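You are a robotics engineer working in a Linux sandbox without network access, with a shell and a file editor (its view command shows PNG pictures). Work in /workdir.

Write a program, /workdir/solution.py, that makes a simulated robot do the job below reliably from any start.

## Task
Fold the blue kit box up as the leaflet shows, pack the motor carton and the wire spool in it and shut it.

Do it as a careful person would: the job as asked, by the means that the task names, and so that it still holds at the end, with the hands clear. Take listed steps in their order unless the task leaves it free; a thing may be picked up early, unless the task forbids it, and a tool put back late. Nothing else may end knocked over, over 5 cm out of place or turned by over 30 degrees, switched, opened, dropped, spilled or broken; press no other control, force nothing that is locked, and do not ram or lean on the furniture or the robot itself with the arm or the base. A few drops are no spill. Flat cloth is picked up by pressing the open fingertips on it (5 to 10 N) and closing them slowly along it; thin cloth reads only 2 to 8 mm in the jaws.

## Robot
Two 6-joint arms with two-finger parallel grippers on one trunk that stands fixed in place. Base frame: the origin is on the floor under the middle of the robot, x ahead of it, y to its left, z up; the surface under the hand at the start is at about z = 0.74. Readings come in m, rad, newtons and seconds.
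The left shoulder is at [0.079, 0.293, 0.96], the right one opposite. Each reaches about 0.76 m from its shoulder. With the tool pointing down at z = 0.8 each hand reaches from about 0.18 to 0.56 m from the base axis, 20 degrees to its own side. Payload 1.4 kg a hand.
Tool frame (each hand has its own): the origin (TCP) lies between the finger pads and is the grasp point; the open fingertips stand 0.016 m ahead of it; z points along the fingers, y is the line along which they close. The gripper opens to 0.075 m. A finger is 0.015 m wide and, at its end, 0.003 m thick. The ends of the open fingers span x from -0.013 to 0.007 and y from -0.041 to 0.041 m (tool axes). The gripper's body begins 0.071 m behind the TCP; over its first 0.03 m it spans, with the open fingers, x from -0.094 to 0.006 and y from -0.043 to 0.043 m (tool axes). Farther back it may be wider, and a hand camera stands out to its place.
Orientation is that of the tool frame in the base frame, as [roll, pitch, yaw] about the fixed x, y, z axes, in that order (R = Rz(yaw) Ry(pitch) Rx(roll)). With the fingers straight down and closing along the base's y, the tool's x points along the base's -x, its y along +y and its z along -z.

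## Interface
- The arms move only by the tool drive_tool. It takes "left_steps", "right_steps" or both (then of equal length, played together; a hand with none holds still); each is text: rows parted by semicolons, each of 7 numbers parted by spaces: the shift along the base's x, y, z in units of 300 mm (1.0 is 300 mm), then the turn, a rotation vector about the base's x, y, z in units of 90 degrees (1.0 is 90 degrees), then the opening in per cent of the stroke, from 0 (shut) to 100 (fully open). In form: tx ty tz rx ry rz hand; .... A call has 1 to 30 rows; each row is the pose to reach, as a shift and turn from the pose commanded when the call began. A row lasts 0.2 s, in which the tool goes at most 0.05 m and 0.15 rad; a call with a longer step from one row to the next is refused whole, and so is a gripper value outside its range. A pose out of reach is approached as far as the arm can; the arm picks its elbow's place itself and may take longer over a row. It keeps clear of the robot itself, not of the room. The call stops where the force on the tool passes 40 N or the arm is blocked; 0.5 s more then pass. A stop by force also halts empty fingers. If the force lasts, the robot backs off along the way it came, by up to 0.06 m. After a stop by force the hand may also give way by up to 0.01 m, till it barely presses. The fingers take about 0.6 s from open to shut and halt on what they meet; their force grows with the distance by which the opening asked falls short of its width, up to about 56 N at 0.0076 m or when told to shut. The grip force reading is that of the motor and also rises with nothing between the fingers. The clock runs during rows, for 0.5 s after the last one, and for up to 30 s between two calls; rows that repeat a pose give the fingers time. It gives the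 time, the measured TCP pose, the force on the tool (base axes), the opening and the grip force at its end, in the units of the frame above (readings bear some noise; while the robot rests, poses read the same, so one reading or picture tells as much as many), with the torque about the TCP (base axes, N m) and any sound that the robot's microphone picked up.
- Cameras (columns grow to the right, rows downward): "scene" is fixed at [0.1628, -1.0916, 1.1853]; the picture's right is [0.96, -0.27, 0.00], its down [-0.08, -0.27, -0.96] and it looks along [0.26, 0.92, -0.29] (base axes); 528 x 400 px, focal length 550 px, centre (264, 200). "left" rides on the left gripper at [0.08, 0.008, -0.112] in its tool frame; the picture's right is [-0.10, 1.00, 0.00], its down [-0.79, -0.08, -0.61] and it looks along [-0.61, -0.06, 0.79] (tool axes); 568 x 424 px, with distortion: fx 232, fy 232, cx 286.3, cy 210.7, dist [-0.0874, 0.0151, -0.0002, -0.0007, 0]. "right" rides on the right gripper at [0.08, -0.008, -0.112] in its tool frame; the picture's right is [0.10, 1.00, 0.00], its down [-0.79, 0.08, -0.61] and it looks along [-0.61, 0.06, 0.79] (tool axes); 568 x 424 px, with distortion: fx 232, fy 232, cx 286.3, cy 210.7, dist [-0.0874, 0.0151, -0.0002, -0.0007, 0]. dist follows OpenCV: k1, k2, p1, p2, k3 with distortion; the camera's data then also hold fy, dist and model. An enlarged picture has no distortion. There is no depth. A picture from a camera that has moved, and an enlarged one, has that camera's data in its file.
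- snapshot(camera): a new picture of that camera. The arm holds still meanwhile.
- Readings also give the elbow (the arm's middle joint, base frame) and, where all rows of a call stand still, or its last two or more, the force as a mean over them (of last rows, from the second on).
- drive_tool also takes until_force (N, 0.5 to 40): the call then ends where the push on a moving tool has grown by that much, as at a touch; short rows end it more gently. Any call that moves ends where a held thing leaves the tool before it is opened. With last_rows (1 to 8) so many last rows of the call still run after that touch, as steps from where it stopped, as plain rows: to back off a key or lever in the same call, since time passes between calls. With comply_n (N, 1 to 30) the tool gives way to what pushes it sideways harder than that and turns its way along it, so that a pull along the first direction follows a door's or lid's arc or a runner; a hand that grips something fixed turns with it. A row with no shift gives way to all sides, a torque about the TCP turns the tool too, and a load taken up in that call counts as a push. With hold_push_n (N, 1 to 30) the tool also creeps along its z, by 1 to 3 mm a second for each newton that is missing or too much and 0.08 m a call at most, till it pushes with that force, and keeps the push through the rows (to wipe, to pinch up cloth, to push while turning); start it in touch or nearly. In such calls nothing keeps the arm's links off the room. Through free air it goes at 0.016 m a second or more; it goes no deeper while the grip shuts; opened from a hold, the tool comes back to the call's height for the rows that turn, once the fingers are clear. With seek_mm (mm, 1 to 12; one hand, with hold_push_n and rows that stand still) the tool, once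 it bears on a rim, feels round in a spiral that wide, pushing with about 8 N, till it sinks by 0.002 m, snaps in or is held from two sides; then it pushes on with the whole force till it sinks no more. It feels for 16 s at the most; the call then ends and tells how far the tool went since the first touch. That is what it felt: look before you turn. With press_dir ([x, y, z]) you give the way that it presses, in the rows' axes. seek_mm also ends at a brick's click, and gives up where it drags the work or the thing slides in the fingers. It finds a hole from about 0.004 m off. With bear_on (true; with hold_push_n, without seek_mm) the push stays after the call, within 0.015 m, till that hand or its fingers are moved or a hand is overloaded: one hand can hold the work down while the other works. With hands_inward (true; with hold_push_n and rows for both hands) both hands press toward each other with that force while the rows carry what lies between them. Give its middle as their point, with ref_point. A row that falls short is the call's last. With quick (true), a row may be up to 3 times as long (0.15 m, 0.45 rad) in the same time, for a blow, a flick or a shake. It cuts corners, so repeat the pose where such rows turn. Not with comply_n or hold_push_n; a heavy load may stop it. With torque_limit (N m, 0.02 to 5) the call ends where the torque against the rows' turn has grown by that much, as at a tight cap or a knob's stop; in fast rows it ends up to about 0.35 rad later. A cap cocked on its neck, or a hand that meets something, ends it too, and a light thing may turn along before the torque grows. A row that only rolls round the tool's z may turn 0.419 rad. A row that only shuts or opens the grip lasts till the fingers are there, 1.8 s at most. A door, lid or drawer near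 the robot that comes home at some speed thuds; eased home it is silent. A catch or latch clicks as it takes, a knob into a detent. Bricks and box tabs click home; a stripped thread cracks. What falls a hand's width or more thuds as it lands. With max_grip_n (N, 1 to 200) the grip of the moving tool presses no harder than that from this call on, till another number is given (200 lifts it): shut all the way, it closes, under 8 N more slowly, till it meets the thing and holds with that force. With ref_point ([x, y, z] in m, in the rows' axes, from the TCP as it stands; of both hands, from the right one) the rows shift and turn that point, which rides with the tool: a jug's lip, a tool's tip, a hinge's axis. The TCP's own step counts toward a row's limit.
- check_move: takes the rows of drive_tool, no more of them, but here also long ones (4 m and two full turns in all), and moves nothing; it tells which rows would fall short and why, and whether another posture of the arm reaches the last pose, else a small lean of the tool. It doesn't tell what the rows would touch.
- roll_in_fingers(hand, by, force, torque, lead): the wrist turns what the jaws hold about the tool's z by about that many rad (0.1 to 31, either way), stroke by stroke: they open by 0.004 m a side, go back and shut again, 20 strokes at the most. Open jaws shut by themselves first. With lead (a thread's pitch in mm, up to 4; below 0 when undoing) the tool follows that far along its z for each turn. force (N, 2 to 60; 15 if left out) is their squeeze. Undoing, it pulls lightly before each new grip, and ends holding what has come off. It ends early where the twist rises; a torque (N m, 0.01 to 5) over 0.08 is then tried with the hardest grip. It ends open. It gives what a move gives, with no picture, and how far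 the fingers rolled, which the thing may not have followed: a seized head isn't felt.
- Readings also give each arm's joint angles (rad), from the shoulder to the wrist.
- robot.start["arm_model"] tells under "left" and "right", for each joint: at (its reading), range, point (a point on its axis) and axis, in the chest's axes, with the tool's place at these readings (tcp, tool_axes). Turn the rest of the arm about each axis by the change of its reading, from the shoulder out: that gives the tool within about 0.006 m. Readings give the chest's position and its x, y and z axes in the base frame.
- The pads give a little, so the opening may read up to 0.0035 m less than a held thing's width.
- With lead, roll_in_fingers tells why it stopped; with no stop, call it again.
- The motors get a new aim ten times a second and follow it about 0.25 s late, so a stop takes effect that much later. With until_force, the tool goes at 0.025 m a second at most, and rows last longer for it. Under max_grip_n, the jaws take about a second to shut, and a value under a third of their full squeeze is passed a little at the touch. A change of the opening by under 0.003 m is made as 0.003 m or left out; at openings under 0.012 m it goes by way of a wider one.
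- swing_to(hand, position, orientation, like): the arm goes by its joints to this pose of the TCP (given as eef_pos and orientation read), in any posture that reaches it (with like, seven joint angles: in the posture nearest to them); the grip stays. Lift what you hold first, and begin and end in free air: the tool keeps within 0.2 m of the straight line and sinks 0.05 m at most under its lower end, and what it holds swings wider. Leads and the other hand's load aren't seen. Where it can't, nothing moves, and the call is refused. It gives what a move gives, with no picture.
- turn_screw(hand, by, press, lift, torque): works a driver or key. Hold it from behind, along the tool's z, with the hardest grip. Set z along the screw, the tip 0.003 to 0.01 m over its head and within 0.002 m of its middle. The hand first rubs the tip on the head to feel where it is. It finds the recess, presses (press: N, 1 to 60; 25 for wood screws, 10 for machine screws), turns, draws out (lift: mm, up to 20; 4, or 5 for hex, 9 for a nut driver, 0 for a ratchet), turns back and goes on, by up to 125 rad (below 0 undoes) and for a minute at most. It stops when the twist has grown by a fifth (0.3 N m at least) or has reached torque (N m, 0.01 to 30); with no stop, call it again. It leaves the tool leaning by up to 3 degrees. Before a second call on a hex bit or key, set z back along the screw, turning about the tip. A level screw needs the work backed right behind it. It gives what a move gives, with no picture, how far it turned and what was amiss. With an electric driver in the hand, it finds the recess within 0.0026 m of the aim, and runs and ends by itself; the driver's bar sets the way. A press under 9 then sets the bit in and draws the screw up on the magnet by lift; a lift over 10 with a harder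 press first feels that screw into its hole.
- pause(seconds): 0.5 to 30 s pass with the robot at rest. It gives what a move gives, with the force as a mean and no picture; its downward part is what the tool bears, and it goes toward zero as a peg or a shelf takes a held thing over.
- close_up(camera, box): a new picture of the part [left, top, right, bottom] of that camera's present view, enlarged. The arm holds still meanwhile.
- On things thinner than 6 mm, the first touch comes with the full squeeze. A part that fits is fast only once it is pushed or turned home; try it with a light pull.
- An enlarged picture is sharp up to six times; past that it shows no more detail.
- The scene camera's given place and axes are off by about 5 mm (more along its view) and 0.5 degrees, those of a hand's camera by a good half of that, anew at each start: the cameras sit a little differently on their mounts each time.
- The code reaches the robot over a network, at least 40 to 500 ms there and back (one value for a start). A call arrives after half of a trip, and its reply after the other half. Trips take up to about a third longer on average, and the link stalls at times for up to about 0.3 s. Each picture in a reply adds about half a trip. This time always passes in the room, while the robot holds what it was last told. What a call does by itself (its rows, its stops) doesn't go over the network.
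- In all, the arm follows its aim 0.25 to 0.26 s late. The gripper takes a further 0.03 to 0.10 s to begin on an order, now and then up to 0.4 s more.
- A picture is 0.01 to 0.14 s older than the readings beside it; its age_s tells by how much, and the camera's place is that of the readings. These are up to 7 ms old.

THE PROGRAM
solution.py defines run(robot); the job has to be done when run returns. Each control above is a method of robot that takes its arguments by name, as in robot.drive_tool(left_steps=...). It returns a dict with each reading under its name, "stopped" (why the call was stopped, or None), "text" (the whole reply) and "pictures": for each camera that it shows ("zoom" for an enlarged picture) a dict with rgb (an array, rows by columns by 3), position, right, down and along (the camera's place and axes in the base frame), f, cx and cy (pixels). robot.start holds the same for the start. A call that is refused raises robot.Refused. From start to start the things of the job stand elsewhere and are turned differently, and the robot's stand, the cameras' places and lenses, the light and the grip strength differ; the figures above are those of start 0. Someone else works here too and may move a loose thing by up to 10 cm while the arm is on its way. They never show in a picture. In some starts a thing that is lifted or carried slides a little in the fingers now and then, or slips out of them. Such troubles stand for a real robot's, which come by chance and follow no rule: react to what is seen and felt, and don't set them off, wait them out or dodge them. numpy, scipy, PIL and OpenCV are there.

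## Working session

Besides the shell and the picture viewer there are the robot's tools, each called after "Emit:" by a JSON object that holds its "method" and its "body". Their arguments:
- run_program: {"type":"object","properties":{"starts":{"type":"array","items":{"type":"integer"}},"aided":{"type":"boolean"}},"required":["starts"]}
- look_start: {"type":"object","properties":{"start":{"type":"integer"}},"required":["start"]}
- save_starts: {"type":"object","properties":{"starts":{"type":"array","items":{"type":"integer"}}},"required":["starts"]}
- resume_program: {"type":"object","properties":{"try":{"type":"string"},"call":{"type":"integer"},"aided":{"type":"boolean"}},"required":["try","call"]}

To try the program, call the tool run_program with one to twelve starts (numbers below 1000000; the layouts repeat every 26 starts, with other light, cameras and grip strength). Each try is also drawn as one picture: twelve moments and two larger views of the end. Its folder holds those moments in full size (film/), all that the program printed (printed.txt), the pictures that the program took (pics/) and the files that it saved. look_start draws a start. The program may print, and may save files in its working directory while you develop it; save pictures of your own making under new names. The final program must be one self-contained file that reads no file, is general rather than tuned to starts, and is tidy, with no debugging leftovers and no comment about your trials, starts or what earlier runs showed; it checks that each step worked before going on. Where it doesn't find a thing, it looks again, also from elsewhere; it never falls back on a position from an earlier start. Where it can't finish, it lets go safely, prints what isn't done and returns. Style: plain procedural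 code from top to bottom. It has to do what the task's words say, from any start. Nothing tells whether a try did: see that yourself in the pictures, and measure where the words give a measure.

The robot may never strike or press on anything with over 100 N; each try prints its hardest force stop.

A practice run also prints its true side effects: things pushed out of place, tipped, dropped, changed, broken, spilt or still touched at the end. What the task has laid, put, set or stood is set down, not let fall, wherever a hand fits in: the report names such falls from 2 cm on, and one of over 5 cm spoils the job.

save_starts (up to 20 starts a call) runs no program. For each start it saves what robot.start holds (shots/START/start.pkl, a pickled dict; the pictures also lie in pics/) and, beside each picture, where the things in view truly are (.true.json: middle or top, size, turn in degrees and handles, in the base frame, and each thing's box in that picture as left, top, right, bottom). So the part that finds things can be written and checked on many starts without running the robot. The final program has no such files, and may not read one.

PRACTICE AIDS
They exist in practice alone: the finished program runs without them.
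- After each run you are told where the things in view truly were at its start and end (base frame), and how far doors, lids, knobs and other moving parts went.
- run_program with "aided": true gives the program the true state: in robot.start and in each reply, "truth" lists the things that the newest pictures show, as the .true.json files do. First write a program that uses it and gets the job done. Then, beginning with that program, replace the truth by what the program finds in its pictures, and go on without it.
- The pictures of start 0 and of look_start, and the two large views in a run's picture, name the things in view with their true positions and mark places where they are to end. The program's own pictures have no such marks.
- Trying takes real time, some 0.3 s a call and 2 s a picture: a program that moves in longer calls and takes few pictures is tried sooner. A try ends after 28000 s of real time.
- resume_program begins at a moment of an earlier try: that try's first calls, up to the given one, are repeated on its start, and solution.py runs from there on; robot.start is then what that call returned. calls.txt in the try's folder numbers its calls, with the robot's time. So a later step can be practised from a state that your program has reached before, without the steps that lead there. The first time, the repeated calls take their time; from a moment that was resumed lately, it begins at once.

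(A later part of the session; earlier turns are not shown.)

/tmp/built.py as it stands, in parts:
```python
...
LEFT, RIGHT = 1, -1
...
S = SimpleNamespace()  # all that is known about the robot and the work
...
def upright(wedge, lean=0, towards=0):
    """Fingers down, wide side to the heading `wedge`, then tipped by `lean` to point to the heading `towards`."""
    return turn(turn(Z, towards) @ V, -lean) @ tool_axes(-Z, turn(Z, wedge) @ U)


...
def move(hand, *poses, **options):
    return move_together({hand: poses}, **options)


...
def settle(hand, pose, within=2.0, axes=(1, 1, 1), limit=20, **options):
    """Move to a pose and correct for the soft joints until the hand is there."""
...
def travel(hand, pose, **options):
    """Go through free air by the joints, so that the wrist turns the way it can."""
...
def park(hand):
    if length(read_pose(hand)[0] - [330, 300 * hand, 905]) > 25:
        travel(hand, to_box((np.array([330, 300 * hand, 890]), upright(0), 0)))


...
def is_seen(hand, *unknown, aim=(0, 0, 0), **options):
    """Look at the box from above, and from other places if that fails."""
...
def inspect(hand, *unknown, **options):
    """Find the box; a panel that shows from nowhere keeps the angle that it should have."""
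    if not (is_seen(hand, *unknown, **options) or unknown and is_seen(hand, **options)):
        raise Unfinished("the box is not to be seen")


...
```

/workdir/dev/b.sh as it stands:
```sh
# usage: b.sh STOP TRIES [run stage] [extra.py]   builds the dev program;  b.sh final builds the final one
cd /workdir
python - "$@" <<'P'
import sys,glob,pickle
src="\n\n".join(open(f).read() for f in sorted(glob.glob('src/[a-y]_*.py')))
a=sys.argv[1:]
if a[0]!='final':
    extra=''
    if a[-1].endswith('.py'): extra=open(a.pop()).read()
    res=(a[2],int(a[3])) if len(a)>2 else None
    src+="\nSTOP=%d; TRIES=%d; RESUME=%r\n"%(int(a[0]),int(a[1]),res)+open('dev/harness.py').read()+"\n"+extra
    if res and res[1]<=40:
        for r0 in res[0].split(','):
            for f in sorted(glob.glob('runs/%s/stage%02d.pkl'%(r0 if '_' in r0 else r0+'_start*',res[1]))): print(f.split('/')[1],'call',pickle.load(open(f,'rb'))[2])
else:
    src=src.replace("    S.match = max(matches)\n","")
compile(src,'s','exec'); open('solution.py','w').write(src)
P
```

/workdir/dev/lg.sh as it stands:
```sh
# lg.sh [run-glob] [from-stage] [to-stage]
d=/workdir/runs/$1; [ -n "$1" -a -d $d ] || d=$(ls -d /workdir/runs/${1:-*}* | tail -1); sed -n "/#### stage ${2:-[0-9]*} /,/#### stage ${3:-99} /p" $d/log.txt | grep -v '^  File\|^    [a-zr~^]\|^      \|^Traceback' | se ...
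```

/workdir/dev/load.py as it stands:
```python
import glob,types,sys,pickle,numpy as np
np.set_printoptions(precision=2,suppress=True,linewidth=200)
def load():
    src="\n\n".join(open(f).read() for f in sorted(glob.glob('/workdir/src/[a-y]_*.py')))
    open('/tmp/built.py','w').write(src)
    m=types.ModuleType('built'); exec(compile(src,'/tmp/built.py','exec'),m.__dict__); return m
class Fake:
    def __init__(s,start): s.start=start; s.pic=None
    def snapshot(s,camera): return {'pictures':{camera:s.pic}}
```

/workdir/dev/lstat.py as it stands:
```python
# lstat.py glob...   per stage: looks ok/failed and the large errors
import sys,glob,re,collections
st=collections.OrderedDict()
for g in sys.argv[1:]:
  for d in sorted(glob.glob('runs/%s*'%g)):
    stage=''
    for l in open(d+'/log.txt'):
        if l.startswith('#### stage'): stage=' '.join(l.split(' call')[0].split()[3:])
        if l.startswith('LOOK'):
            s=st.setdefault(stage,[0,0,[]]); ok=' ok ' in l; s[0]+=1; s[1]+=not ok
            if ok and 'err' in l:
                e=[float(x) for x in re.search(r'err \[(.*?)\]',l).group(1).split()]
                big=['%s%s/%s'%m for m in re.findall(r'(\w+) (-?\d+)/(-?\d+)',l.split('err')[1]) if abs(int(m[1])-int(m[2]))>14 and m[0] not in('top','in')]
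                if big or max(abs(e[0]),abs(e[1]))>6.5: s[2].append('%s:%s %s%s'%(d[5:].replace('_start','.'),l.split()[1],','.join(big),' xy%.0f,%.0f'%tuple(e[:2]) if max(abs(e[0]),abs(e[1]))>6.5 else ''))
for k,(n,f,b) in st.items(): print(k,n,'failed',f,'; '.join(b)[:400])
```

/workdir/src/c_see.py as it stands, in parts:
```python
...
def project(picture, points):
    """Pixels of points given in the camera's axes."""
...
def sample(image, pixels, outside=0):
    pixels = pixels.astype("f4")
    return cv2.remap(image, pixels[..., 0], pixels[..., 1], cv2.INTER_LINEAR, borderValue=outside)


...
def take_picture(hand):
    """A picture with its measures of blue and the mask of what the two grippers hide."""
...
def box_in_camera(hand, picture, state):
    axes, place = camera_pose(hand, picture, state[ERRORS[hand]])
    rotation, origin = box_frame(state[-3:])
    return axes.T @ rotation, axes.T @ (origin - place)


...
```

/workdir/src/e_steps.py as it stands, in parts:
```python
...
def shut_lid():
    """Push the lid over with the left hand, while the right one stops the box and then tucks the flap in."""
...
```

```bash
cd /workdir; sh dev/lg.sh 097_start1033 5 6 | head -32; python dev/lstat.py 097
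```

```text
#### stage 5 fold the right side up call 101 top -0.0 time 135.3 real 76
 102 l travel -76 75 106 > -77 75 109  
LOOK 103 l 301/0.86 ok [414.9 -16.7 -7.3] err [0.3 0.3 0.1] sR 1/0 sL -3/-0 cpu1.8
 104 l travel -125 303 150 > -130 302 149  
 105 l travel -55 108 78 > -56 109 83  
 106 l -55 108 11 > -55 108 14 F-0,-1,1 g0  
 107 l -55 108 11 > -55 108 11 b0,0,-3 F-1,1,1 g0  
 108 l -55 108 3 > -57 108 4 b0,0,-3 F0,-0,10 g0  
 109 r travel -55 -108 78 > -56 -108 79  
 110 r -55 -108 11 > -53 -106 13 F-0,-1,1 g0  
 111 r -55 -108 11 > -56 -108 10 b-2,-2,-2 F0,1,-0 g0  
 112 r -55 -108 3 > -60 -111 3 b-2,-2,-2 F0,-1,10 g0  
 113 l -68 113 3 > -65 112 4 b0,0,-3 F5,-1,10 g0 box(-3,2,1,t0) 
 113 r -59 -103 3 > -60 -106 3 b-2,-2,-2 F2,-4,8 g0 box(-3,2,1,t0) 
 114 l -81 118 3 > -74 116 5 b0,0,-3 F7,-2,11 g0 box(-8,9,2,t0) 
 114 r -63 -98 3 > -64 -100 3 b-2,-2,-2 F-1,-6,7 g0 box(-8,9,2,t0) 
 115 l -85 115 3 > -75 115 5 b0,0,-3 F5,3,11 g0 box(-9,10,3,t0) 
 115 r -58 -100 3 > -61 -102 3 b-2,-2,-2 F-3,-1,10 g0 box(-9,10,3,t0) 
 116 l -85 115 3 > -75 116 5 b0,0,-3 F4,2,10 g0 box(-9,10,3,t0) 
 116 r -58 -100 3 > -61 -102 3 b-2,-2,-2 F-3,-2,11 g0 box(-9,10,3,t0) 
 117 l -85 115 3 > -76 115 5 b0,0,-3 F3,2,8 g0 box(-9,10,3,t0) 
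 117 r -58 -100 3 > -62 -101 3 b-2,-2,-2 F-2,-2,11 g0 box(-9,10,3,t0) 
 118 l -76 115 75 > -80 118 73 F2,-0,-2 g0 box(-9,10,3,t0) 
 118 r -62 -101 73 > -61 -100 68 F-0,-0,-0 g0 box(-9,10,3,t0) 
 119 r travel -70 -300 150 > -72 -298 149 box(8,-6,-4,t0) 
 120 l travel -66 85 106 > -68 85 105 box(8,-6,-4,t0) 
LOOK 121 l 301/0.86 ok [407.7 -6.4 -4.3] err [ 0.1 -0.4 0.2] sR -1/-0 sL 3/-0 cpu1.8
 122 l travel -10 109 78 > -14 112 80  
 123 l -10 109 11 > -8 110 14 F-0,-0,0 g0  
 124 l -10 109 11 > -9 110 11 b-2,-1,-3 F0,-1,1 g0  
 125 l -10 109 3 > -14 115 3 b-2,-1,-3 F-3,1,19 g0  
 126 r travel -60 -89 106 > -55 -91 105  
find the blank 51 failed 3 097.1020:4  xy8,3; 097.1020:6  xy7,-1; 097.1020:13  xy14,3; 097.1020:15  xy22,1; 097.1022:4  xy-20,-12; 097.1022:6  xy-12,-7; 097.1022:11  xy8,-1; 097.1027:4  xy10,8; 097.1027:6  xy9,4; 097.1028:4  xy7,-2; 097.1028:6  xy12,3; 097.1029:4  xy-12,-9; 097.1029:6  xy-8,-6; 097.1029:9  xy-8,-5; 097.1029:11  xy-12,-2; 097.1030:4  xy-8,4; 097.1030:6  xy-7,4; 097.1031:4  xy-0,-11; 097.1031:6  xy0,-15; 097.
lay the blank straight 26 failed 0 097.1020:60  xy22,4; 097.1020:83  xy21,4; 097.1022:40  xy8,1; 097.1022:68  xy8,1; 097.1022:85  xy9,1; 097.1029:55  xy-12,-3; 097.1029:81  xy-12,-4; 097.1029:100  xy-12,-4; 097.1030:54  xy-8,3; 097.1031:71  xy-4,-10; 097.1031:98  xy-5,-11; 097.1032:63  xy-7,3; 097.1032:82  xy-7,2; 097.1033:40  xy7,0; 097.1033:67  xy8,0
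calibrate the hands 192 failed 6 
fold the right side up 61 failed 0 
fold the left side up 36 failed 0 
square the right side 36 failed 0 
square the left side 36 failed 0 
fold the left front ear in 36 failed 0 
fold the right front ear in 36 failed 0 
turn the box 24 failed 0 
fold the front wall up 36 failed 0 
roll the front wall over and lock it 37 failed 0 097.1033:372  xy8,-0; 097.1034:332  xy7,2
fold the left back ear in 36 failed 0 
fold the right back ear in 49 failed 13 
fold the back wall up 36 failed 0 
fold the left wing 12 failed 0 
fold the right wing 12 failed 0 
fold the lid's flap 25 failed 13 
turn the box for packing 24 failed 0 
pack the carton 24 failed 0 
pack the spool 24 failed 0 
shut the lid 41 failed 2 097.1020:597 flap68/84; 097.1020:602 flap68/84
```

```bash
cd /workdir; for s in 1020 1027 1029 1031 1034; do sh dev/lg.sh 097_start$s 15 16 | grep LOOK; done; echo; for s in 1020 1022 1027 1028 1029 1030 1031 1032 1033 1034 1035 1036; do sh dev/lg.sh 097_start$s 19 20 | grep LOOK | cut -c1-150; done; echo;  for s in 1020 1022 1027 1028 1029 1030 1031 1032 1033 1034 1035 1036; do sh dev/lg.sh 097_start$s 23 99 | grep LOOK | tail -n +3| cut -c1-150; done
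```

```text
LOOK 393 r 364/0.80 ok [404.7 -13.6 91.6] err [ 1.4 -0.2 -0.2] top 84/93 in 95/86 beL 102/95 cpu0.9
LOOK 398 l 339/0.78 ok [404.5 -14. 91.5] err [ 1.2 -0.6 -0.2] beR -15/-8 top 84/94 in 95/86 cpu0.2
LOOK 411 l 331/0.79 ok [406. -13.3 92.5] err [ 0.7 -0.9 -0.3] beR 88/88 top 84/94 in 95/86 cpu0.8
LOOK 385 r 337/0.77 ok [397.9 -16.7 93.8] err [1.2 0.3 0.2] in 95/90 top 84/90 beL 104/96 cpu0.9
LOOK 390 l 327/0.81 ok [396.7 -17.7 93.6] err [ 0. -0.6 0. ] in 95/88 top 84/92 cpu0.2
LOOK 403 l 336/0.79 ok [395.9 -18.9 94.7] err [ 0.2 -1.9 0.1] in 95/87 top 84/94 beR 88/88 cpu0.8
LOOK 409 r 358/0.83 ok [405.8 -14.7 90.6] err [ 0.7 0.2 -0.2] beL 98/95 top 84/89 in 95/90 cpu1.0
LOOK 414 l 331/0.78 ok [404.6 -16.4 90.5] err [ 0.4 -0.5 -0.4] top 84/91 in 95/89 beR -9/-3 cpu0.2
LOOK 427 l 322/0.78? 322/0.78? FAILED [404.6 -16.4 90.5] err [ 0.4 1.5 -2.4] top 84/95 in 95/86 beR 94/88 cpu1.6
LOOK 429 l 222/0.80 ok [404.1 -17.8 92.5] err [ 0. 0.1 -0.3] top 84/95 in 95/86 beR 88/88 cpu1.0
LOOK 412 r 376/0.85 ok [402.7 -15.6 92.4] err [-0.5 0.3 0.3] in 95/89 top 84/90 beL 100/96 cpu0.9
LOOK 418 l 348/0.80 ok [402.3 -17.2 92.3] err [-0.8 -1.3 0.2] in 95/86 top 84/94 beR -12/-7 cpu0.2
LOOK 431 l 333/0.79 ok [401.5 -19.1 95.3] err [-0.6 -0.2 0.2] in 95/86 top 84/94 beR 86/86 cpu0.8
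LOOK 375 r 366/0.82 ok [403.4 -17.6 91.5] err [0.4 0.6 0.3] in 95/87 top 84/92 beL 99/95 cpu1.1
LOOK 380 l 334/0.79 ok [403.9 -18. 91.4] err [0.9 0.2 0.2] in 95/86 top 84/94 beR -10/-5 cpu0.2
LOOK 394 l 325/0.78? 325/0.78? FAILED [403.9 -18. 91.4] err [-1.1 0.2 0.2] in 95/86 top 84/95 beR 94/90 cpu2.0
LOOK 396 l 245/0.80 ok [405.4 -18.1 90.9] err [ 0.4 0.1 -0.3] in 95/86 top 84/95 beR 90/90 cpu0.8

LOOK 467 l 255/0.82? 252/0.81? FAILED [427.4 -55. 102.8] err [ 0.1 0.4 -0.9] top 84/92 in 95/89 lid 6/2 flap 69/69 cpu3.4
LOOK 469 l 197/0.80 ok [430.8 -56.4 103.2] err [ 3.5 -1. -0.5] top 84/92 in 95/89 beL 91/95 flap 69/69 cpu1.7
LOOK 497 l 273/0.82? 270/0.81? FAILED [430.6 -54.3 101.8] err [-1.1 -0.2 0.3] in 95/89 top 84/92 lid 6/2 flap 69/69 cpu3.4
LOOK 499 l 178/0.81 ok [430.9 -54.6 101.4] err [-0.8 -0.5 -0. ] in 95/89 top 84/92 beL 89/94 flap 69/69 cpu1.7
LOOK 461 l 258/0.79? 250/0.77? FAILED [427.3 -55.2 103.5] err [-1.4 -1.1 -0.1] in 95/90 top 84/91 lid 6/2 beL 93/96 flap 69/70 cpu3.4
LOOK 463 l 162/0.67 187/0.75 ok [433.2 -59.7 103.6] err [ 4.5 -5.7 0.1] in 95/90 top 84/91 beL 91/96 flap 71/70 cpu3.6
LOOK 447 l 291/0.73? 293/0.73? FAILED [436.9 -55.1 103.4] err [-0.9 -0. 0.8] top 84/92 in 95/88 lid 6/2 flap 69/70 cpu3.5
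LOOK 449 l 186/0.78 ok [437.2 -54.9 102.7] err [-0.6 0.2 0.1] beL 87/96 top 84/92 in 95/88 beR 83/87 flap 69/70 cpu1.7
LOOK 487 l 286/0.72? 257/0.75? FAILED [430.1 -53.9 102.7] err [-2. -2. -0.1] lid 6/2 top 84/93 in 95/88 flap 69/69 cpu3.6
LOOK 489 l 188/0.78 ok [435. -53.6 102.9] err [ 2.9 -1.8 0.1] beL 91/95 top 84/93 in 95/88 flap 69/69 cpu1.8
LOOK 448 l 286/0.86? 294/0.86? FAILED [429. -56.4 102.3] err [-1.2 0.9 -0.3] top 84/92 in 95/89 lid 6/2 flap 69/70 cpu3.4
LOOK 450 l 192/0.79 ok [433.3 -56.4 102.6] err [ 3.1 1. -0.1] top 84/92 in 95/89 beL 91/94 flap 69/70 cpu1.7
LOOK 489 l 269/0.81? 261/0.81? FAILED [431.8 -54.3 103. ] err [-2.3 -1.4 0.8] in 95/89 top 84/92 lid 6/2 flap 69/69 cpu3.5
LOOK 491 l 195/0.83 ok [431.9 -53.9 102.5] err [-2.3 -1. -0.6] in 95/89 top 84/92 beL 88/96 flap 69/69 cpu1.7
LOOK 488 l 289/0.71? 290/0.71? FAILED [430.8 -59. 102.8] err [-1. -1.1 0.7] top 84/92 in 95/89 lid 6/2 flap 69/70 cpu3.7
LOOK 490 l 194/0.80 ok [434.5 -58.2 102.7] err [ 2.7 -0.4 0.6] top 84/92 in 95/89 beL 90/94 flap 69/69 cpu1.7
LOOK 501 l 253/0.68? 220/0.79? FAILED [434.5 -53.4 102.7] err [-2.1 1.6 0.2] top 84/92 in 95/88 lid 6/2 flap 69/69 cpu3.4
LOOK 503 l 180/0.75 ok [438.4 -59.4 102.8] err [ 1.8 -5.4 0.3] top 84/92 in 95/88 beL 90/95 flap 70/69 cpu1.8
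LOOK 454 l 269/0.72? 268/0.72? FAILED [435. -57. 102.6] err [-0.1 -0.8 -0.6] in 95/88 top 84/93 lid 6/2 flap 69/69 cpu3.3
LOOK 456 l 187/0.77 ok [436.8 -58.3 103. ] err [ 1.8 -2.1 -0.3] in 95/88 top 84/93 beL 90/95 flap 69/69 cpu1.6
LOOK 456 l 248/0.82? 248/0.82? FAILED [431.7 -57.1 102.4] err [-1.6 0.2 0. ] in 95/88 top 84/92 lid 6/2 flap 69/69 cpu4.0
LOOK 458 l 211/0.86 ok [434.4 -57.4 102.6] err [ 1.1 -0.2 0.2] in 95/88 top 84/92 beL 91/95 flap 69/69 cpu1.8
LOOK 451 l 236/0.81? 234/0.80? FAILED [429.4 -56.1 102.7] err [-1.7 -0.4 0.2] in 95/88 top 84/92 lid 6/2 flap 69/69 cpu3.4
LOOK 453 l 128/0.59? 126/0.58? FAILED [429.4 -56.1 102.7] err [-1.7 -0.4 0.2] in 95/88 top 84/92 lid 6/2 flap 69/69 cpu3.6
LOOK 455 l 296/0.74 ok [431.7 -57. 102.3] err [ 0.6 -1.3 -0.2] in 95/88 top 84/92 bk 17/14 flap 66/69 cpu1.9

LOOK 595 r 97/0.45? 104/0.64 ok [431.7 -69.6 102.6] err [-0.6 -1.2 -0.1] bk 83/87 lid 91/95 flap 85/84 cpu1.8
LOOK 597 r 183/0.86 ok [436.1 -68.8 102.4] err [ 3.8 -0.4 -0.3] bk 82/87 lid 99/95 beL 96/89 flap 68/84 cpu1.7
LOOK 602 r 182/0.81 ok [435.1 -68.6 102.3] err [ 2.7 -0.2 -0.4] bk 81/87 lid 101/95 beL 96/89 flap 68/84 cpu1.0
LOOK 629 r 96/0.39? 104/0.48? FAILED [435.9 -72.3 102.3] err [ 2.6 1.1 -0.4] bk 87/87 lid 94/95 flap 85/85 cpu2.0
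LOOK 631 r 161/0.48? 147/0.46? FAILED [435.9 -72.3 102.3] err [ 2.6 1.1 -0.4] bk 87/87 lid 94/95 flap 85/85 cpu2.0
LOOK 633 r 120/0.69 121/0.69 ok [433.7 -74.7 102.5] err [ 0.4 -1.3 -0.2] bk 84/87 lid 97/95 beL 96/89 flap 85/85 cpu2.2
LOOK 621 r 101/0.59 109/0.64 ok [429.1 -66.5 102. ] err [ 0.4 -0.3 0.6] bk 84/87 lid 97/95 flap 85/84 cpu2.3
LOOK 579 r 112/0.66 105/0.61 ok [431.4 -63.1 102.8] err [-0.3 -2. 0.2] bk 85/88 lid 96/95 flap 85/85 cpu1.8
LOOK 563 r 114/0.66 114/0.66 ok [429.6 -68.1 102.2] err [-1.1 -2.1 0.7] bk 85/87 lid 95/95 flap 85/84 cpu1.8
LOOK 610 r 105/0.54 99/0.51 ok [428. -67.3 103.3] err [-1.1 -2.5 -0.5] bk 85/87 lid 96/95 top 84/87 in 95/92 flap 85/84 cpu1.9
LOOK 569 r 94/0.64 94/0.64 ok [431.7 -68.2 103.5] err [-0.5 0.2 -0.2] bk 85/87 lid 91/95 flap 85/84 cpu1.8
LOOK 606 r 109/0.66 91/0.61 ok [429.3 -65.1 103.4] err [-0.9 -1.2 0.3] bk 84/87 lid 96/95 flap 85/84 cpu1.7
LOOK 612 r 115/0.67 88/0.61 ok [427.3 -66.2 102.8] err [ 0.6 -1.3 0.7] bk 84/87 wR 91/88 lid 96/95 flap 85/84 cpu1.7
LOOK 622 r 112/0.59 110/0.59 ok [434. -67.5 103.4] err [-0.6 -0.5 -0.1] bk 84/87 lid 98/95 flap 85/84 cpu1.9
LOOK 584 r 92/0.60 91/0.60 ok [428.9 -65.9 103. ] err [-0.1 -0.7 -0.3] bk 84/87 lid 95/95 flap 85/84 cpu1.7
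LOOK 573 r 106/0.62 101/0.59 ok [432.5 -68.3 102.5] err [ 0.2 -1.1 -0.9] bk 84/87 lid 97/95 flap 85/84 cpu1.7
LOOK 570 r 99/0.63 92/0.62 ok [431.4 -64.3 102.8] err [ 0.3 -1.6 -0.7] bk 84/87 lid 96/95 flap 85/84 cpu1.8
```

```bash
cd /workdir; cat dev/lk.py; python dev/lk.py 097_start1020 595 597 629 633 2>&1 | tail -3
```

```text
# lk.py run call [call...]  replays looks offline and draws the fit to /tmp/m.png
import sys; sys.path.insert(0,'/workdir/dev')
from load import *
import json,cv2,os
from PIL import Image
def looks(run):
    d='/workdir/runs/'+run
    calls=[int(l.split()[0]) for l in open(d+'/calls.txt') if 'snapshot' in l]
    pics=sorted(p for p in glob.glob(d+'/pics/*.png') if ('left' in p or 'right' in p) and not os.path.basename(p).startswith('000'))
    pic=dict(zip(calls[::-1],pics[::-1])); f=open(d+'/looks.pkl','rb')
    while True:
        try: keep,p,A=pickle.load(f)
        except EOFError: return
        keep,h,unknown,o,n=pickle.loads(keep); yield n,keep,h,unknown,o,p,A,pic[n]
def setup(m,keep,path):
    j=json.load(open(path[:-3]+'json')); j=j.get('camera',j) if isinstance(j.get('camera'),dict) else j; j['rgb']=np.array(Image.open(path).convert('RGB'))
    vars(m.S).update(keep); m.S.robot=Fake(None); m.S.robot.pic=j
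    for h,a in m.S.arm.items():
        if not hasattr(a,"balance"): a.most_card,a.balance=balance(path,m.HAND[h],m)
    return j
_B={}
def balance(path,w,m):
    d=os.path.dirname(path)
    if (d,w) not in _B:
        best=(500,np.ones(3,'f4'))
        for f in sorted(glob.glob(d+'/0[0-3]*%s.png'%w))[1:4]:
            rgb=np.array(Image.open(f).convert('RGB')).astype('f4'); card=rgb[rgb@m.BLUENESS>0.15*rgb[...,2]+5]
            if len(card)>best[0]: c=np.median(card,0); best=(len(card),m.CARD_COLOUR*c[2]/c)
        _B[d,w]=best
    return _B[d,w]
def draw(m,h,j):
    pic=m.take_picture(h); R,t=m.box_in_camera(h,pic,m.S.state); im=cv2.resize(((j['rgb']/255.)**0.7*255).astype('u1'),None,fx=1.5,fy=1.5)
    _,px,out,_=m.visible_rims(pic,R,t,m.S.angles); off,found=m.find_rims(pic,px,out,3)
    for p,f in zip(px,found): cv2.circle(im,tuple(np.round((p+0.5)*1.5-0.5).astype(int).tolist()),1,(0,255,0) if f else (255,0,0),-1)
    return im
if __name__=='__main__':
    m=load(); ims=[]; want=[int(a) for a in sys.argv[2:]]
    for n,keep,h,unknown,o,p,A,path in looks(sys.argv[1]):
        if n in want:
            j=setup(m,keep,path); before=dict(m.S.angles); ok=m.look(h,*unknown,**o)
            print(n,ok,unknown,m.S.state[-3:],' '.join('%s %.0f>%.0f/%s'%(k,before[k],a,'%.0f'%A[k] if k in A else '?') for k,a in m.S.angles.items() if abs(a-A.get(k,before[k]))>2))
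            ims.append(draw(m,h,j))
    while len(ims)>2 and len(ims)%2: ims.append(ims[0]*0)
    Image.fromarray(np.hstack(ims) if len(ims)<3 else np.vstack([np.hstack(ims[i:i+2]) for i in range(0,len(ims),2)])).save('/tmp/m.png')
597 True ('back', 'lid') [436.07 -68.76 102.44] top 84>84/86 inner 95>95/93 back 48>82/87 lid 51>99/95 flap 70>68/84 left back ear 96>96/89 right wing 90>90/88
629 False ('lid',) [435.86 -72.29 102.3 ] right wing 90>90/88
633 True ('lid',) [433.71 -74.7  102.54] back 87>84/87 left back ear 96>96/89 right wing 90>90/88
```

View /tmp/m.png

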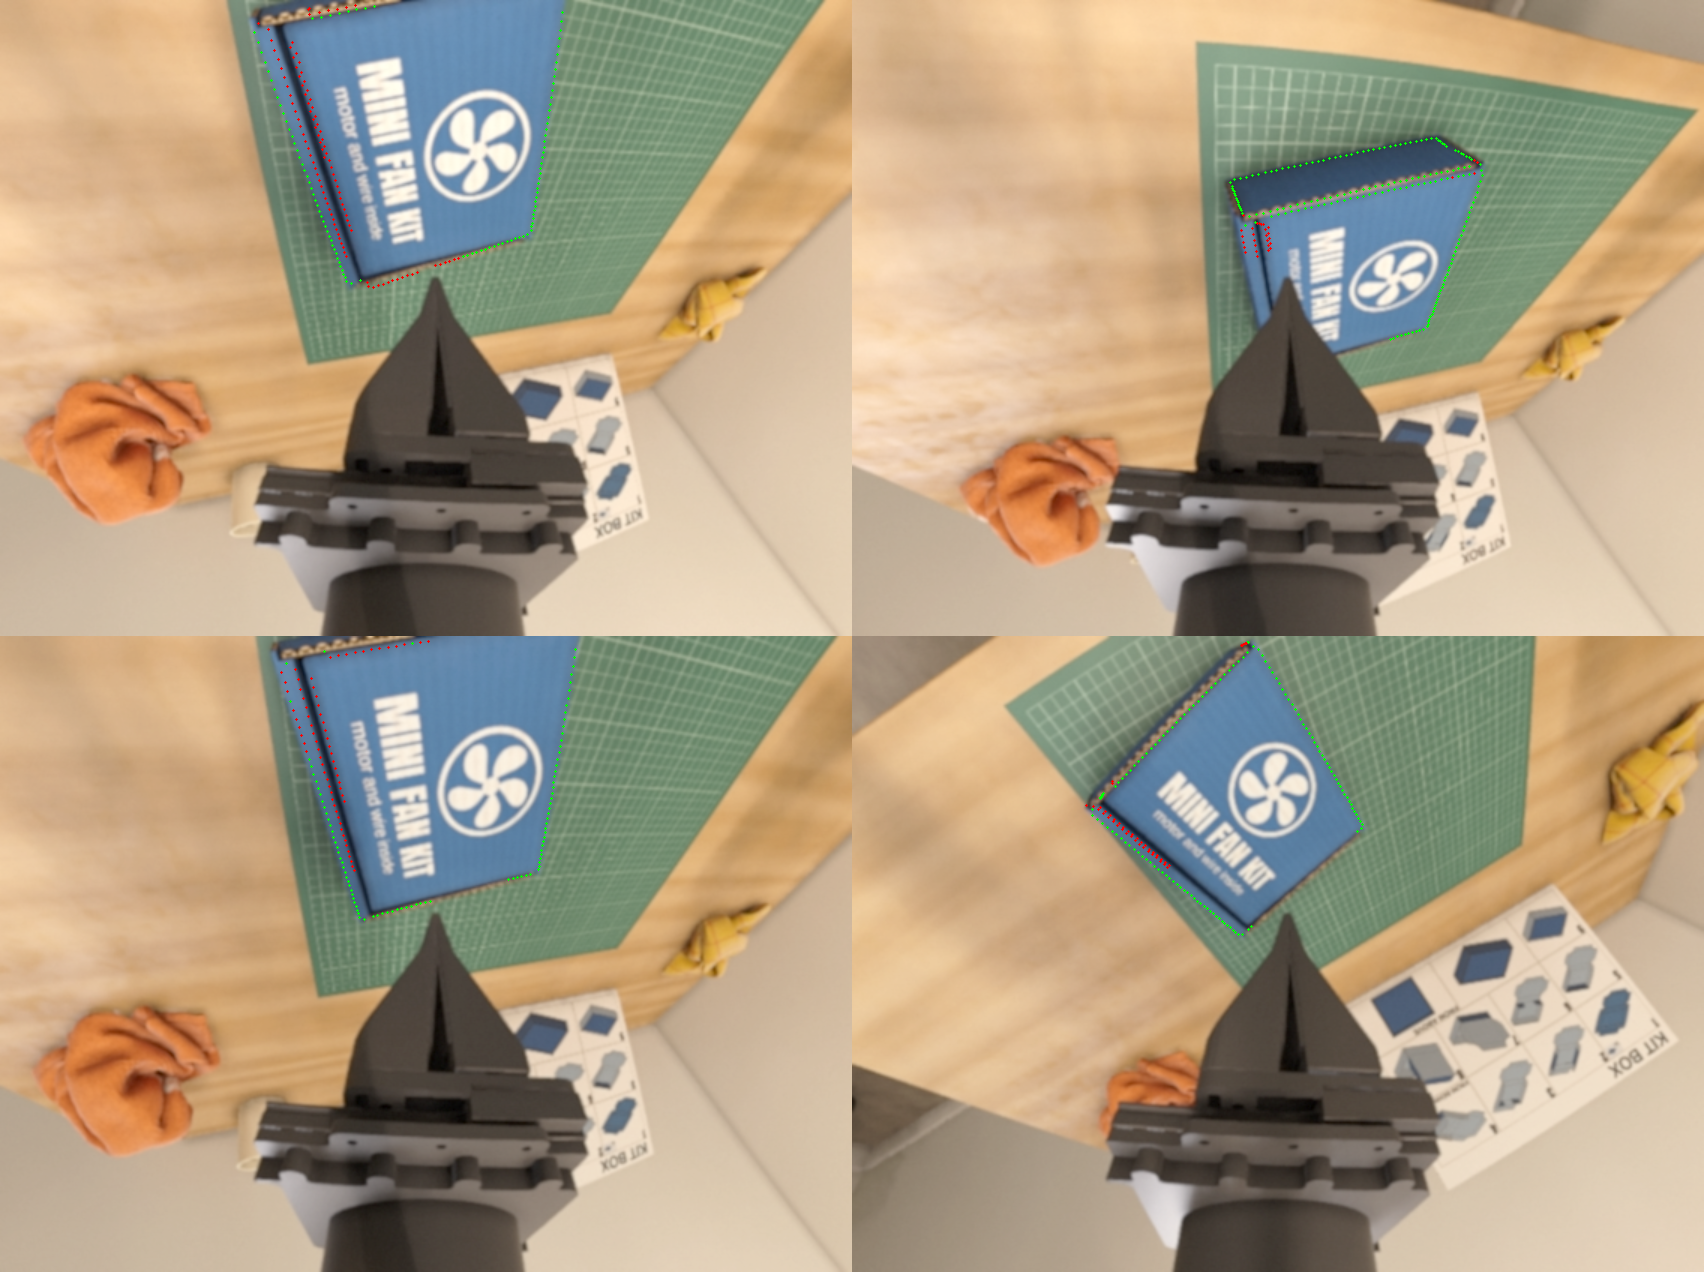

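```bash
cd /workdir; sh dev/lg.sh 094_start129 23 99 | sed -n '25,50p' | cut -c1-140; cat > dev/e49.py <<'P'
def exp():
    import copy
    park(LEFT)
    keep = copy.deepcopy((S.state, S.covariance, S.angles))
    for aim in ((0,0,0),(0,-30,20),(-15,-45,25),(-30,-30,20),(0,-60,30),(-30,-60,30)):
        S.state, S.covariance, S.angles = copy.deepcopy(keep)
        S.angles.update(back=87, lid=94, flap=85)
        ok = is_seen(RIGHT, "lid", aim=aim)
        picture = take_picture(RIGHT)
        rotation, shift = box_in_camera(RIGHT, picture, S.state)
        out = []
        for u in (-82, -85, -88, -92):
            points = np.array([(u, v, 46) for v in range(-50, 51, 10)])
            px = project(picture, points @ rotation.T + shift)[None]
            out.append('%d: %.2f h%.2f' % (u, (sample(picture["share"], px) > 0.2).mean(), sample(picture["hidden"], px, 1).mean()))
        print(aim, ok, '%.1f %.1f' % (S.angles['back'], S.angles['lid']), _F, out)
    return True
P
grep -n "^LOOK\|travel" runs/094_start129/log.txt | tail -12 | cut -c1-120
```

```text
 592 l 48 10 52 > 49 11 52 F2,3,3 g75  lid=63 
 593 r -120 10 100 > -118 10 101 F3,6,0 g0  
 594 r -71 10 109 > -75 10 108 F-1,-7,-1 g0  
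 595 r -68 10 99 > -71 8 102 F-1,1,2 g0  
 596 r -68 10 99 > -68 11 96 b3,2,-2 F-1,-2,1 g0  beR=92 flap=71 
 597 r -68 10 99 > -68 10 100 b2,1,1 F0,2,1 g0  flap=70 
 598 r -63 10 94 > -65 9 98 b2,1,1 F-1,-0,2 g0  beR=90 flap=73 
 599 r -63 10 94 > -63 9 94 b4,2,-3 F-2,-1,1 g0  bk=89 lid=65 flap=76 
 600 r -57 10 90 > -60 9 90 b4,2,-3 F-3,-2,1 g0  lid=67 flap=89 
 601 r -57 10 90 > -58 10 88 b8,2,-3 F-4,-2,1 g0  bk=87 flap=96 
 602 l 47 10 49 > 50 10 54 F2,1,1 g75 box(1,2,0,t0) 
 602 r -58 10 84 > -57 9 86 b8,2,-3 F-2,0,1 g0 box(1,2,0,t0) 
 603 l 48 10 50 > 50 10 53 b-2,-0,-5 F3,1,3 g75  lid=70 
 603 r -57 10 87 > -58 9 87 b7,3,-4 F-1,-1,1 g0  
 604 l 47 10 49 > 50 10 49 b-3,-0,-7 F3,0,3 g75  bk=85 lid=74 
 604 r -58 10 84 > -58 10 84 b8,3,-4 F-2,0,1 g0  
 605 l 47 10 47 > 49 10 44 b-5,-0,-8 F4,0,2 g75 box(1,2,0,t0) beL=90 lid=80 flap=77 
 605 r -60 10 77 > -59 9 78 b8,3,-4 F-2,0,2 g0 box(1,2,0,t0) 
 606 l 46 10 41 > 47 10 44 b-6,-0,-5 F4,1,3 g75 box(1,2,0,t0) lid=81 flap=73 
 606 r -62 10 58 > -62 9 71 b7,3,-5 F-2,-0,5 g0 box(1,2,0,t0) 
 607 l 45 10 39 > 47 10 44 b-7,-0,-7 F6,2,5 g75 box(1,2,0,t0) 
 607 r -63 10 55 > -62 9 71 b7,4,-13 F-5,-1,9 g0 box(1,2,0,t0) 
 608 l 45 10 39 > 47 10 44 b-8,-0,-12 F8,2,8 g75 box(1,2,0,t0) 
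 608 r -63 10 54 > -62 9 69 b6,4,-22 F-6,2,11 g0 box(1,2,0,t0) 
 609 l 45 10 39 > 46 9 42 b-9,-0,-16 F10,3,9 g75  flap=69 
 609 r -63 10 54 > -63 9 67 b5,4,-29 F-6,1,13 g0  
620:  582 r travel -68 83 106 > -68 82 104 box(1,-3,0,t0)    
621:LOOK 583 r 300/0.85 ok [434.4 -54.1 102.9] err [ 1.4 -0.3 -0.4] beL 100/95 bk 14/13 cpu0.9
622:  584 r travel -100 10 86 > -98 12 88 box(1,1,0,t0)    
626:  588 l travel 342 10 151 > 342 9 152 box(1,1,0,t0)    
668:  618 l travel 375 23 150 > 374 23 149 box(-18,3,-3,t0)    
669:  619 r travel -38 -17 151 > -40 -17 149 box(-18,3,-3,t0)    
670:LOOK 620 r 54/0.29? 29/0.13? FAILED [435.9 -60.6 102.9] err [-1.1 18.2  2.6] bk 88/86 lid 92/85 flap 87/37 cpu1.7
671:  621 r travel -87 -6 149 > -86 -5 147 box(-18,3,-3,t0)    
672:LOOK 622 r 117/0.38? 117/0.38? FAILED [435.9 -60.6 102.9] err [-1.1 18.2  2.6] bk 88/86 lid 92/85 flap 87/37 cpu1.8
673:  623 r travel -13 5 209 > -15 4 207 box(-18,3,-3,t0)    
674:LOOK 624 r 68/0.40? 106/0.59 ok [436.2 -80.1 100.1] err [-0.8 -1.3 -0.1] beL 100/89 bk 83/86 lid 88/85 flap 87/37 cp
675:  625 r travel -198 143 150 > -196 143 150 box(1,-1,0,t0)    
```

```bash
cd /workdir; sh dev/b.sh 24 1 097_start1020,094_start129 0 dev/e49.py; python - <<'P'
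s=open('/workdir/solution.py').read()
s=s.replace("STOP=24; TRIES=1; RESUME=('097_start1020,094_start129', 0)","STOP=24; TRIES=1; RESUME=('097_start1020', 593)")
assert "RESUME=('097_start1020', 593)" in s
open('/workdir/solution.py','w').write(s)
P
```

```text
097_start1020 call 0
094_start129 call 0
```

Emit:
{"method": "resume_program", "body": {"try": "097_start1020", "call": 593, "aided": true}}

```text
start 1020: the program ran to its end; ended at 1018 s after 18 calls; force stops 0; side effects: none; picture: runs/098_start1020/film.png
truly, at the start (base frame, m): blue kit box middle [0.428, 0.018, 0.741], turned -131.0 degrees; motor carton middle [0.409, 0.288, 0.754], turned -87.0 degrees; blue kit box inside top [0.43, 0.017, 0.743], turned -131.0 degrees; wire spool middle [0.449, -0.225, 0.753], turned -73.0 degrees; blue kit box right side middle [0.358, -0.064, 0.741], turned to 0.0 degrees (shut 90.0, open 0.0); blue kit box right front ear middle [0.282, 0.002, 0.741], turned to -0.0 degrees (shut 90.0, open 0.0); blue kit box right back ear middle [0.432, -0.127, 0.741], turned to 0.0 degrees (shut 90.0, open 0.0); blue kit box front wall middle [0.354, 0.082, 0.741], turned to -0.0 degrees (shut 90.0, open 0.0); blue kit box wall top middle [0.335, 0.098, 0.741], turned to -0.0 degrees (shut 90.0, open 0.0); blue kit box back wall middle [0.503, -0.046, 0.741], turned to -0.0 degrees (shut 90.0, open 0.0); blue kit box inner wall middle [0.317, 0.114, 0.741], turned to 0.0 degrees (shut 90.0, open 0.0); blue kit box right lid wing middle [0.511, -0.183, 0.741], turned to 0.0 degrees (shut 90.0, open 0.0); blue kit box left side middle [0.499, 0.1, 0.741], turned to 0.0 degrees (shut 90.0, open 0.0); blue kit box lid middle [0.573, -0.107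, 0.741], turned to 0.0 degrees (shut 90.0, open 0.0); blue kit box left front ear middle [0.423, 0.165, 0.741], turned to -0.0 degrees (shut 90.0, open 0.0); blue kit box left back ear middle [0.573, 0.036, 0.741], turned to 0.0 degrees (shut 90.0, open 0.0)
truly, at the end (base frame, m): blue kit box middle [0.417, -0.071, 0.741], turned 12.0 degrees; motor carton middle [0.383, -0.071, 0.757], turned 14.0 degrees; blue kit box inside top [0.416, -0.069, 0.743], turned 12.0 degrees; wire spool middle [0.451, -0.066, 0.756], turned -66.0 degrees; blue kit box wall top middle [0.432, -0.143, 0.785], turned to 86.2 degrees (shut 90.0, open 0.0); blue kit box front wall middle [0.433, -0.146, 0.763], turned to 89.3 degrees (shut 90.0, open 0.0); blue kit box inner wall middle [0.432, -0.139, 0.764], turned to 92.8 degrees (shut 90.0, open 0.0); blue kit box left front ear middle [0.375, -0.155, 0.763], turned to 89.6 degrees (shut 90.0, open 0.0); blue kit box lid flap middle [0.431, -0.135, 0.761], turned to 84.4 degrees (shut 90.0, open 0.0); blue kit box lid middle [0.415, -0.064, 0.781], turned to 95.2 degrees (shut 90.0, open 0.0); blue kit box right front ear middle [0.49, -0.13, 0.763], turned to 89.5 degrees (shut 90.0, open 0.0); blue kit box left side middle [0.332, -0.089, 0.763], turned to 90.9 degrees (shut 90.0, open 0.0); blue kit box left lid wing middle [0.335, -0.084, 0.765], turned to 87.9 degrees (shut 90.0, open 0.0); blue kit box right lid wing middle [0.496, -0.048, 0.765], turned to 87.6 degrees (shut 90.0, open 0.0); blue kit box right side middle [0.501, -0.052, 0.763], turned to 89.6 degrees (shut 90.0, open 0.0); blue kit box left back ear middle [0.341, -0.012, 0.762], turned to 89.4 degrees (shut 90.0, open 0.0)
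truly, parts that move: blue kit box right side turns from 90 (shut) to 0 (open) degrees: 0 at the start, -0.1 to 144.7 on the way, 89.6 at the end; blue kit box right front ear turns from 90 (shut) to 0 (open) degrees: -0 at the start, -23.7 to 157.8 on the way, 89.5 at the end; blue kit box right back ear turns from 90 (shut) to 0 (open) degrees: 0 at the start, -23.7 to 151.2 on the way, 89.4 at the end; blue kit box front wall turns from 90 (shut) to 0 (open) degrees: -0 at the start, -0 to 91.2 on the way, 89.3 at the end; blue kit box wall top turns from 90 (shut) to 0 (open) degrees: -0 at the start, -0 to 94.5 on the way, 86.2 at the end; blue kit box back wall turns from 90 (shut) to 0 (open) degrees: -0 at the start, -1.7 to 90.7 on the way, 87.2 at the end; blue kit box inner wall turns from 90 (shut) to 0 (open) degrees: 0 at the start, 0 to 126.8 on the way, 92.8 at the end; blue kit box right lid wing turns from 90 (shut) to 0 (open) degrees: 0 at the start, 0 to 151.6 on the way, 87.6 at the end
(0, 0, 0) True 82.4 99.2 ['179/0.69', '180/0.70'] ['-82: 0.00 h0.38', '-85: 0.00 h0.36', '-88: 0.00 h0.36', '-92: 0.00 h0.29']
(0, -30, 20) True 85.0 97.5 ['180/0.74'] ['-82: 0.00 h0.00', '-85: 0.00 h0.00', '-88: 0.00 h0.00', '-92: 0.00 h0.00']
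(-15, -45, 25) True 84.0 99.0 ['192/0.73'] ['-82: 0.00 h0.00', '-85: 0.00 h0.00', '-88: 0.00 h0.00', '-92: 0.00 h0.00']
(-30, -30, 20) True 84.8 97.6 ['219/0.70', '221/0.70'] ['-82: 0.73 h0.44', '-85: 0.45 h0.36', '-88: 0.00 h0.27', '-92: 0.00 h0.18']
(0, -60, 30) True 83.0 100.5 ['194/0.73'] ['-82: 0.00 h0.00', '-85: 0.00 h0.00', '-88: 0.00 h0.00', '-92: 0.00 h0.00']
(-30, -60, 30) True 83.0 100.3 ['227/0.69', '228/0.69'] ['-82: 1.00 h0.00', '-85: 0.00 h0.00', '-88: 0.00 h0.00', '-92: 0.00 h0.00']
end 24 calls 611 retries []
```

```bash
cd /workdir; cat > dev/e49.py <<'P'
def exp():
    import copy
    park(LEFT)
    for a in S.arm.values(): vars(a).setdefault('most_card', 500); vars(a).setdefault('balance', np.ones(3, 'f4'))
    keep = copy.deepcopy((S.state, S.covariance, S.angles))
    for aim in ((0,-30,20),(-15,-45,25),(0,-60,30)):
      for unknown in (("lid",), ("lid", "flap"))[:1 + (aim[0] < 0)]:
        S.state, S.covariance, S.angles = copy.deepcopy(keep)
        S.angles.update(back=87, lid=94, flap=85)
        ok = is_seen(RIGHT, *unknown, aim=aim)
        picture = take_picture(RIGHT)
        rotation, shift = box_in_camera(RIGHT, picture, S.state)
        out = []
        for u in (-82, -85, -88, -92):
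            points = np.array([(u, v, 46) for v in range(-50, 51, 10)])
            px = project(picture, points @ rotation.T + shift)[None]
            out.append('%d: %.2f h%.2f' % (u, (sample(picture["share"], px) > 0.2).mean(), sample(picture["hidden"], px, 1).mean()))
        print(aim, unknown, ok, '%.1f %.1f %.1f' % (S.angles['back'], S.angles['lid'], S.angles['flap']), _F, out)
    def finger(u, z): return np.array([u, 10, z]), upright(-90, 55, 0), 0
    travel(RIGHT, finger(-140, 90))
    move(RIGHT, finger(-115, 30))
    settle(RIGHT, finger(-83, 25))
    for p in ((-83, 52), (-72, 68), (-58, 95), (-38, 122), (-70, 130), (-120, 130)):
        move(RIGHT, finger(*p), step=10)
    S.angles.update(back=48, lid=50, flap=65)
    inspect(RIGHT, "back", "lid")
    park(RIGHT)
    return shut_lid()
P
sh dev/b.sh 24 1 094_start129 618 dev/e49.py
```

```text
(no output)
```

Emit:
{"method": "resume_program", "body": {"try": "094_start129", "call": 618, "aided": true}}

```text
start 129: the program ran to its end; ended at 1246 s after 57 calls; force stops 0; side effects: none; picture: runs/099_start129/film.png
truly, at the start (base frame, m): blue kit box middle [0.363, -0.137, 0.741], turned -73.0 degrees; motor carton middle [0.423, 0.173, 0.754], turned 97.0 degrees; blue kit box inside top [0.365, -0.137, 0.743], turned -73.0 degrees; wire spool middle [0.405, -0.373, 0.753], turned -98.0 degrees; duster middle [0.642, 0.35, 0.76], its own corners [[0.691, 0.378, 0.746], [0.735, 0.305, 0.741], [0.643, 0.376, 0.78], [0.59, 0.427, 0.741]], 20% lying open; blue kit box right front ear middle [0.298, -0.269, 0.741], turned to -0.0 degrees (shut 90.0, open 0.0); blue kit box right side middle [0.394, -0.241, 0.741], turned to 0.0 degrees (shut 90.0, open 0.0)
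truly, at the end (base frame, m): blue kit box middle [0.439, -0.099, 0.741], turned 11.0 degrees; motor carton middle [0.402, -0.1, 0.757], turned -168.0 degrees; blue kit box inside top [0.439, -0.097, 0.743], turned 11.0 degrees; wire spool middle [0.474, -0.097, 0.756], turned -72.0 degrees; blue kit box wall top middle [0.453, -0.171, 0.785], turned to 84.8 degrees (shut 90.0, open 0.0); blue kit box front wall middle [0.454, -0.174, 0.763], turned to 89.3 degrees (shut 90.0, open 0.0); blue kit box inner wall middle [0.453, -0.167, 0.764], turned to 94.2 degrees (shut 90.0, open 0.0); blue kit box left side middle [0.354, -0.116, 0.763], turned to 90.7 degrees (shut 90.0, open 0.0); blue kit box left lid wing middle [0.345, -0.051, 0.842], turned to 87.0 degrees (shut 90.0, open 0.0); blue kit box lid flap middle [0.43, -0.053, 0.922], turned to 37.7 degrees (shut 90.0, open 0.0); blue kit box left back ear middle [0.364, -0.041, 0.763], turned to 95.6 degrees (shut 90.0, open 0.0); blue kit box lid middle [0.423, -0.019, 0.844], turned to 54.9 degrees (shut 90.0, open 0.0); blue kit box right side middle [0.524, -0.082, 0.763], turned to 89.1 degrees (shut 90.0, open 0.0); blue kit box back wall middle [0.421, -0.011, 0.759], turned to 52.2 degrees (shut 90.0, open 0.0); blue kit box right lid wing middle [0.507, -0.018, 0.842], turned to 87.1 degrees (shut 90.0, open 0.0); blue kit box right back ear middle [0.486, -0.014, 0.763], turned to 88.4 degrees (shut 90.0, open 0.0)
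truly, parts that move: blue kit box right front ear turns from 90 (shut) to 0 (open) degrees: -0 at the start, -0 to -0 on the way, -0 at the end; blue kit box right side turns from 90 (shut) to 0 (open) degrees: 0 at the start, 0 to 89.5 on the way, 89.1 at the end; blue kit box wall top turns from 90 (shut) to 0 (open) degrees: 88.9 at the start, 84.8 to 89.1 on the way, 84.8 at the end; blue kit box front wall turns from 90 (shut) to 0 (open) degrees: 89.3 at the start, 89.2 to 90.4 on the way, 89.3 at the end; blue kit box left lid wing turns from 90 (shut) to 0 (open) degrees: 88.4 at the start, 87 to 89.4 on the way, 87 at the end; blue kit box inner wall turns from 90 (shut) to 0 (open) degrees: 90.1 at the start, 90.1 to 94.2 on the way, 94.2 at the end; blue kit box lid flap turns from 90 (shut) to 0 (open) degrees: 69.2 at the start, 16.8 to 95.8 on the way, 37.7 at the end; blue kit box left back ear turns from 90 (shut) to 0 (open) degrees: 95.3 at the start, 89.4 to 97.6 on the way, 95.6 at the end
(0, -30, 20) ('lid',) True 86.2 97.2 85.0 ['171/0.64', '170/0.63'] ['-82: 1.00 h0.00', '-85: 1.00 h0.00', '-88: 1.00 h0.00', '-92: 1.00 h0.00']
(-15, -45, 25) ('lid',) True 85.4 98.9 85.0 ['164/0.65', '163/0.64'] ['-82: 1.00 h0.00', '-85: 1.00 h0.00', '-88: 1.00 h0.00', '-92: 1.00 h0.00']
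(-15, -45, 25) ('lid', 'flap') True 85.4 98.6 24.4 ['192/0.68', '193/0.68'] ['-82: 1.00 h0.00', '-85: 1.00 h0.00', '-88: 1.00 h0.00', '-92: 1.00 h0.00']
(0, -60, 30) ('lid',) True 87.7 97.2 85.0 ['167/0.55', '168/0.55'] ['-82: 1.00 h0.00', '-85: 1.00 h0.00', '-88: 1.00 h0.00', '-92: 1.00 h0.00']
stage 23 Unfinished('dev limit')
FAILED stage 23 exp call 675
end 23 calls 675 retries ['23 x2']
```

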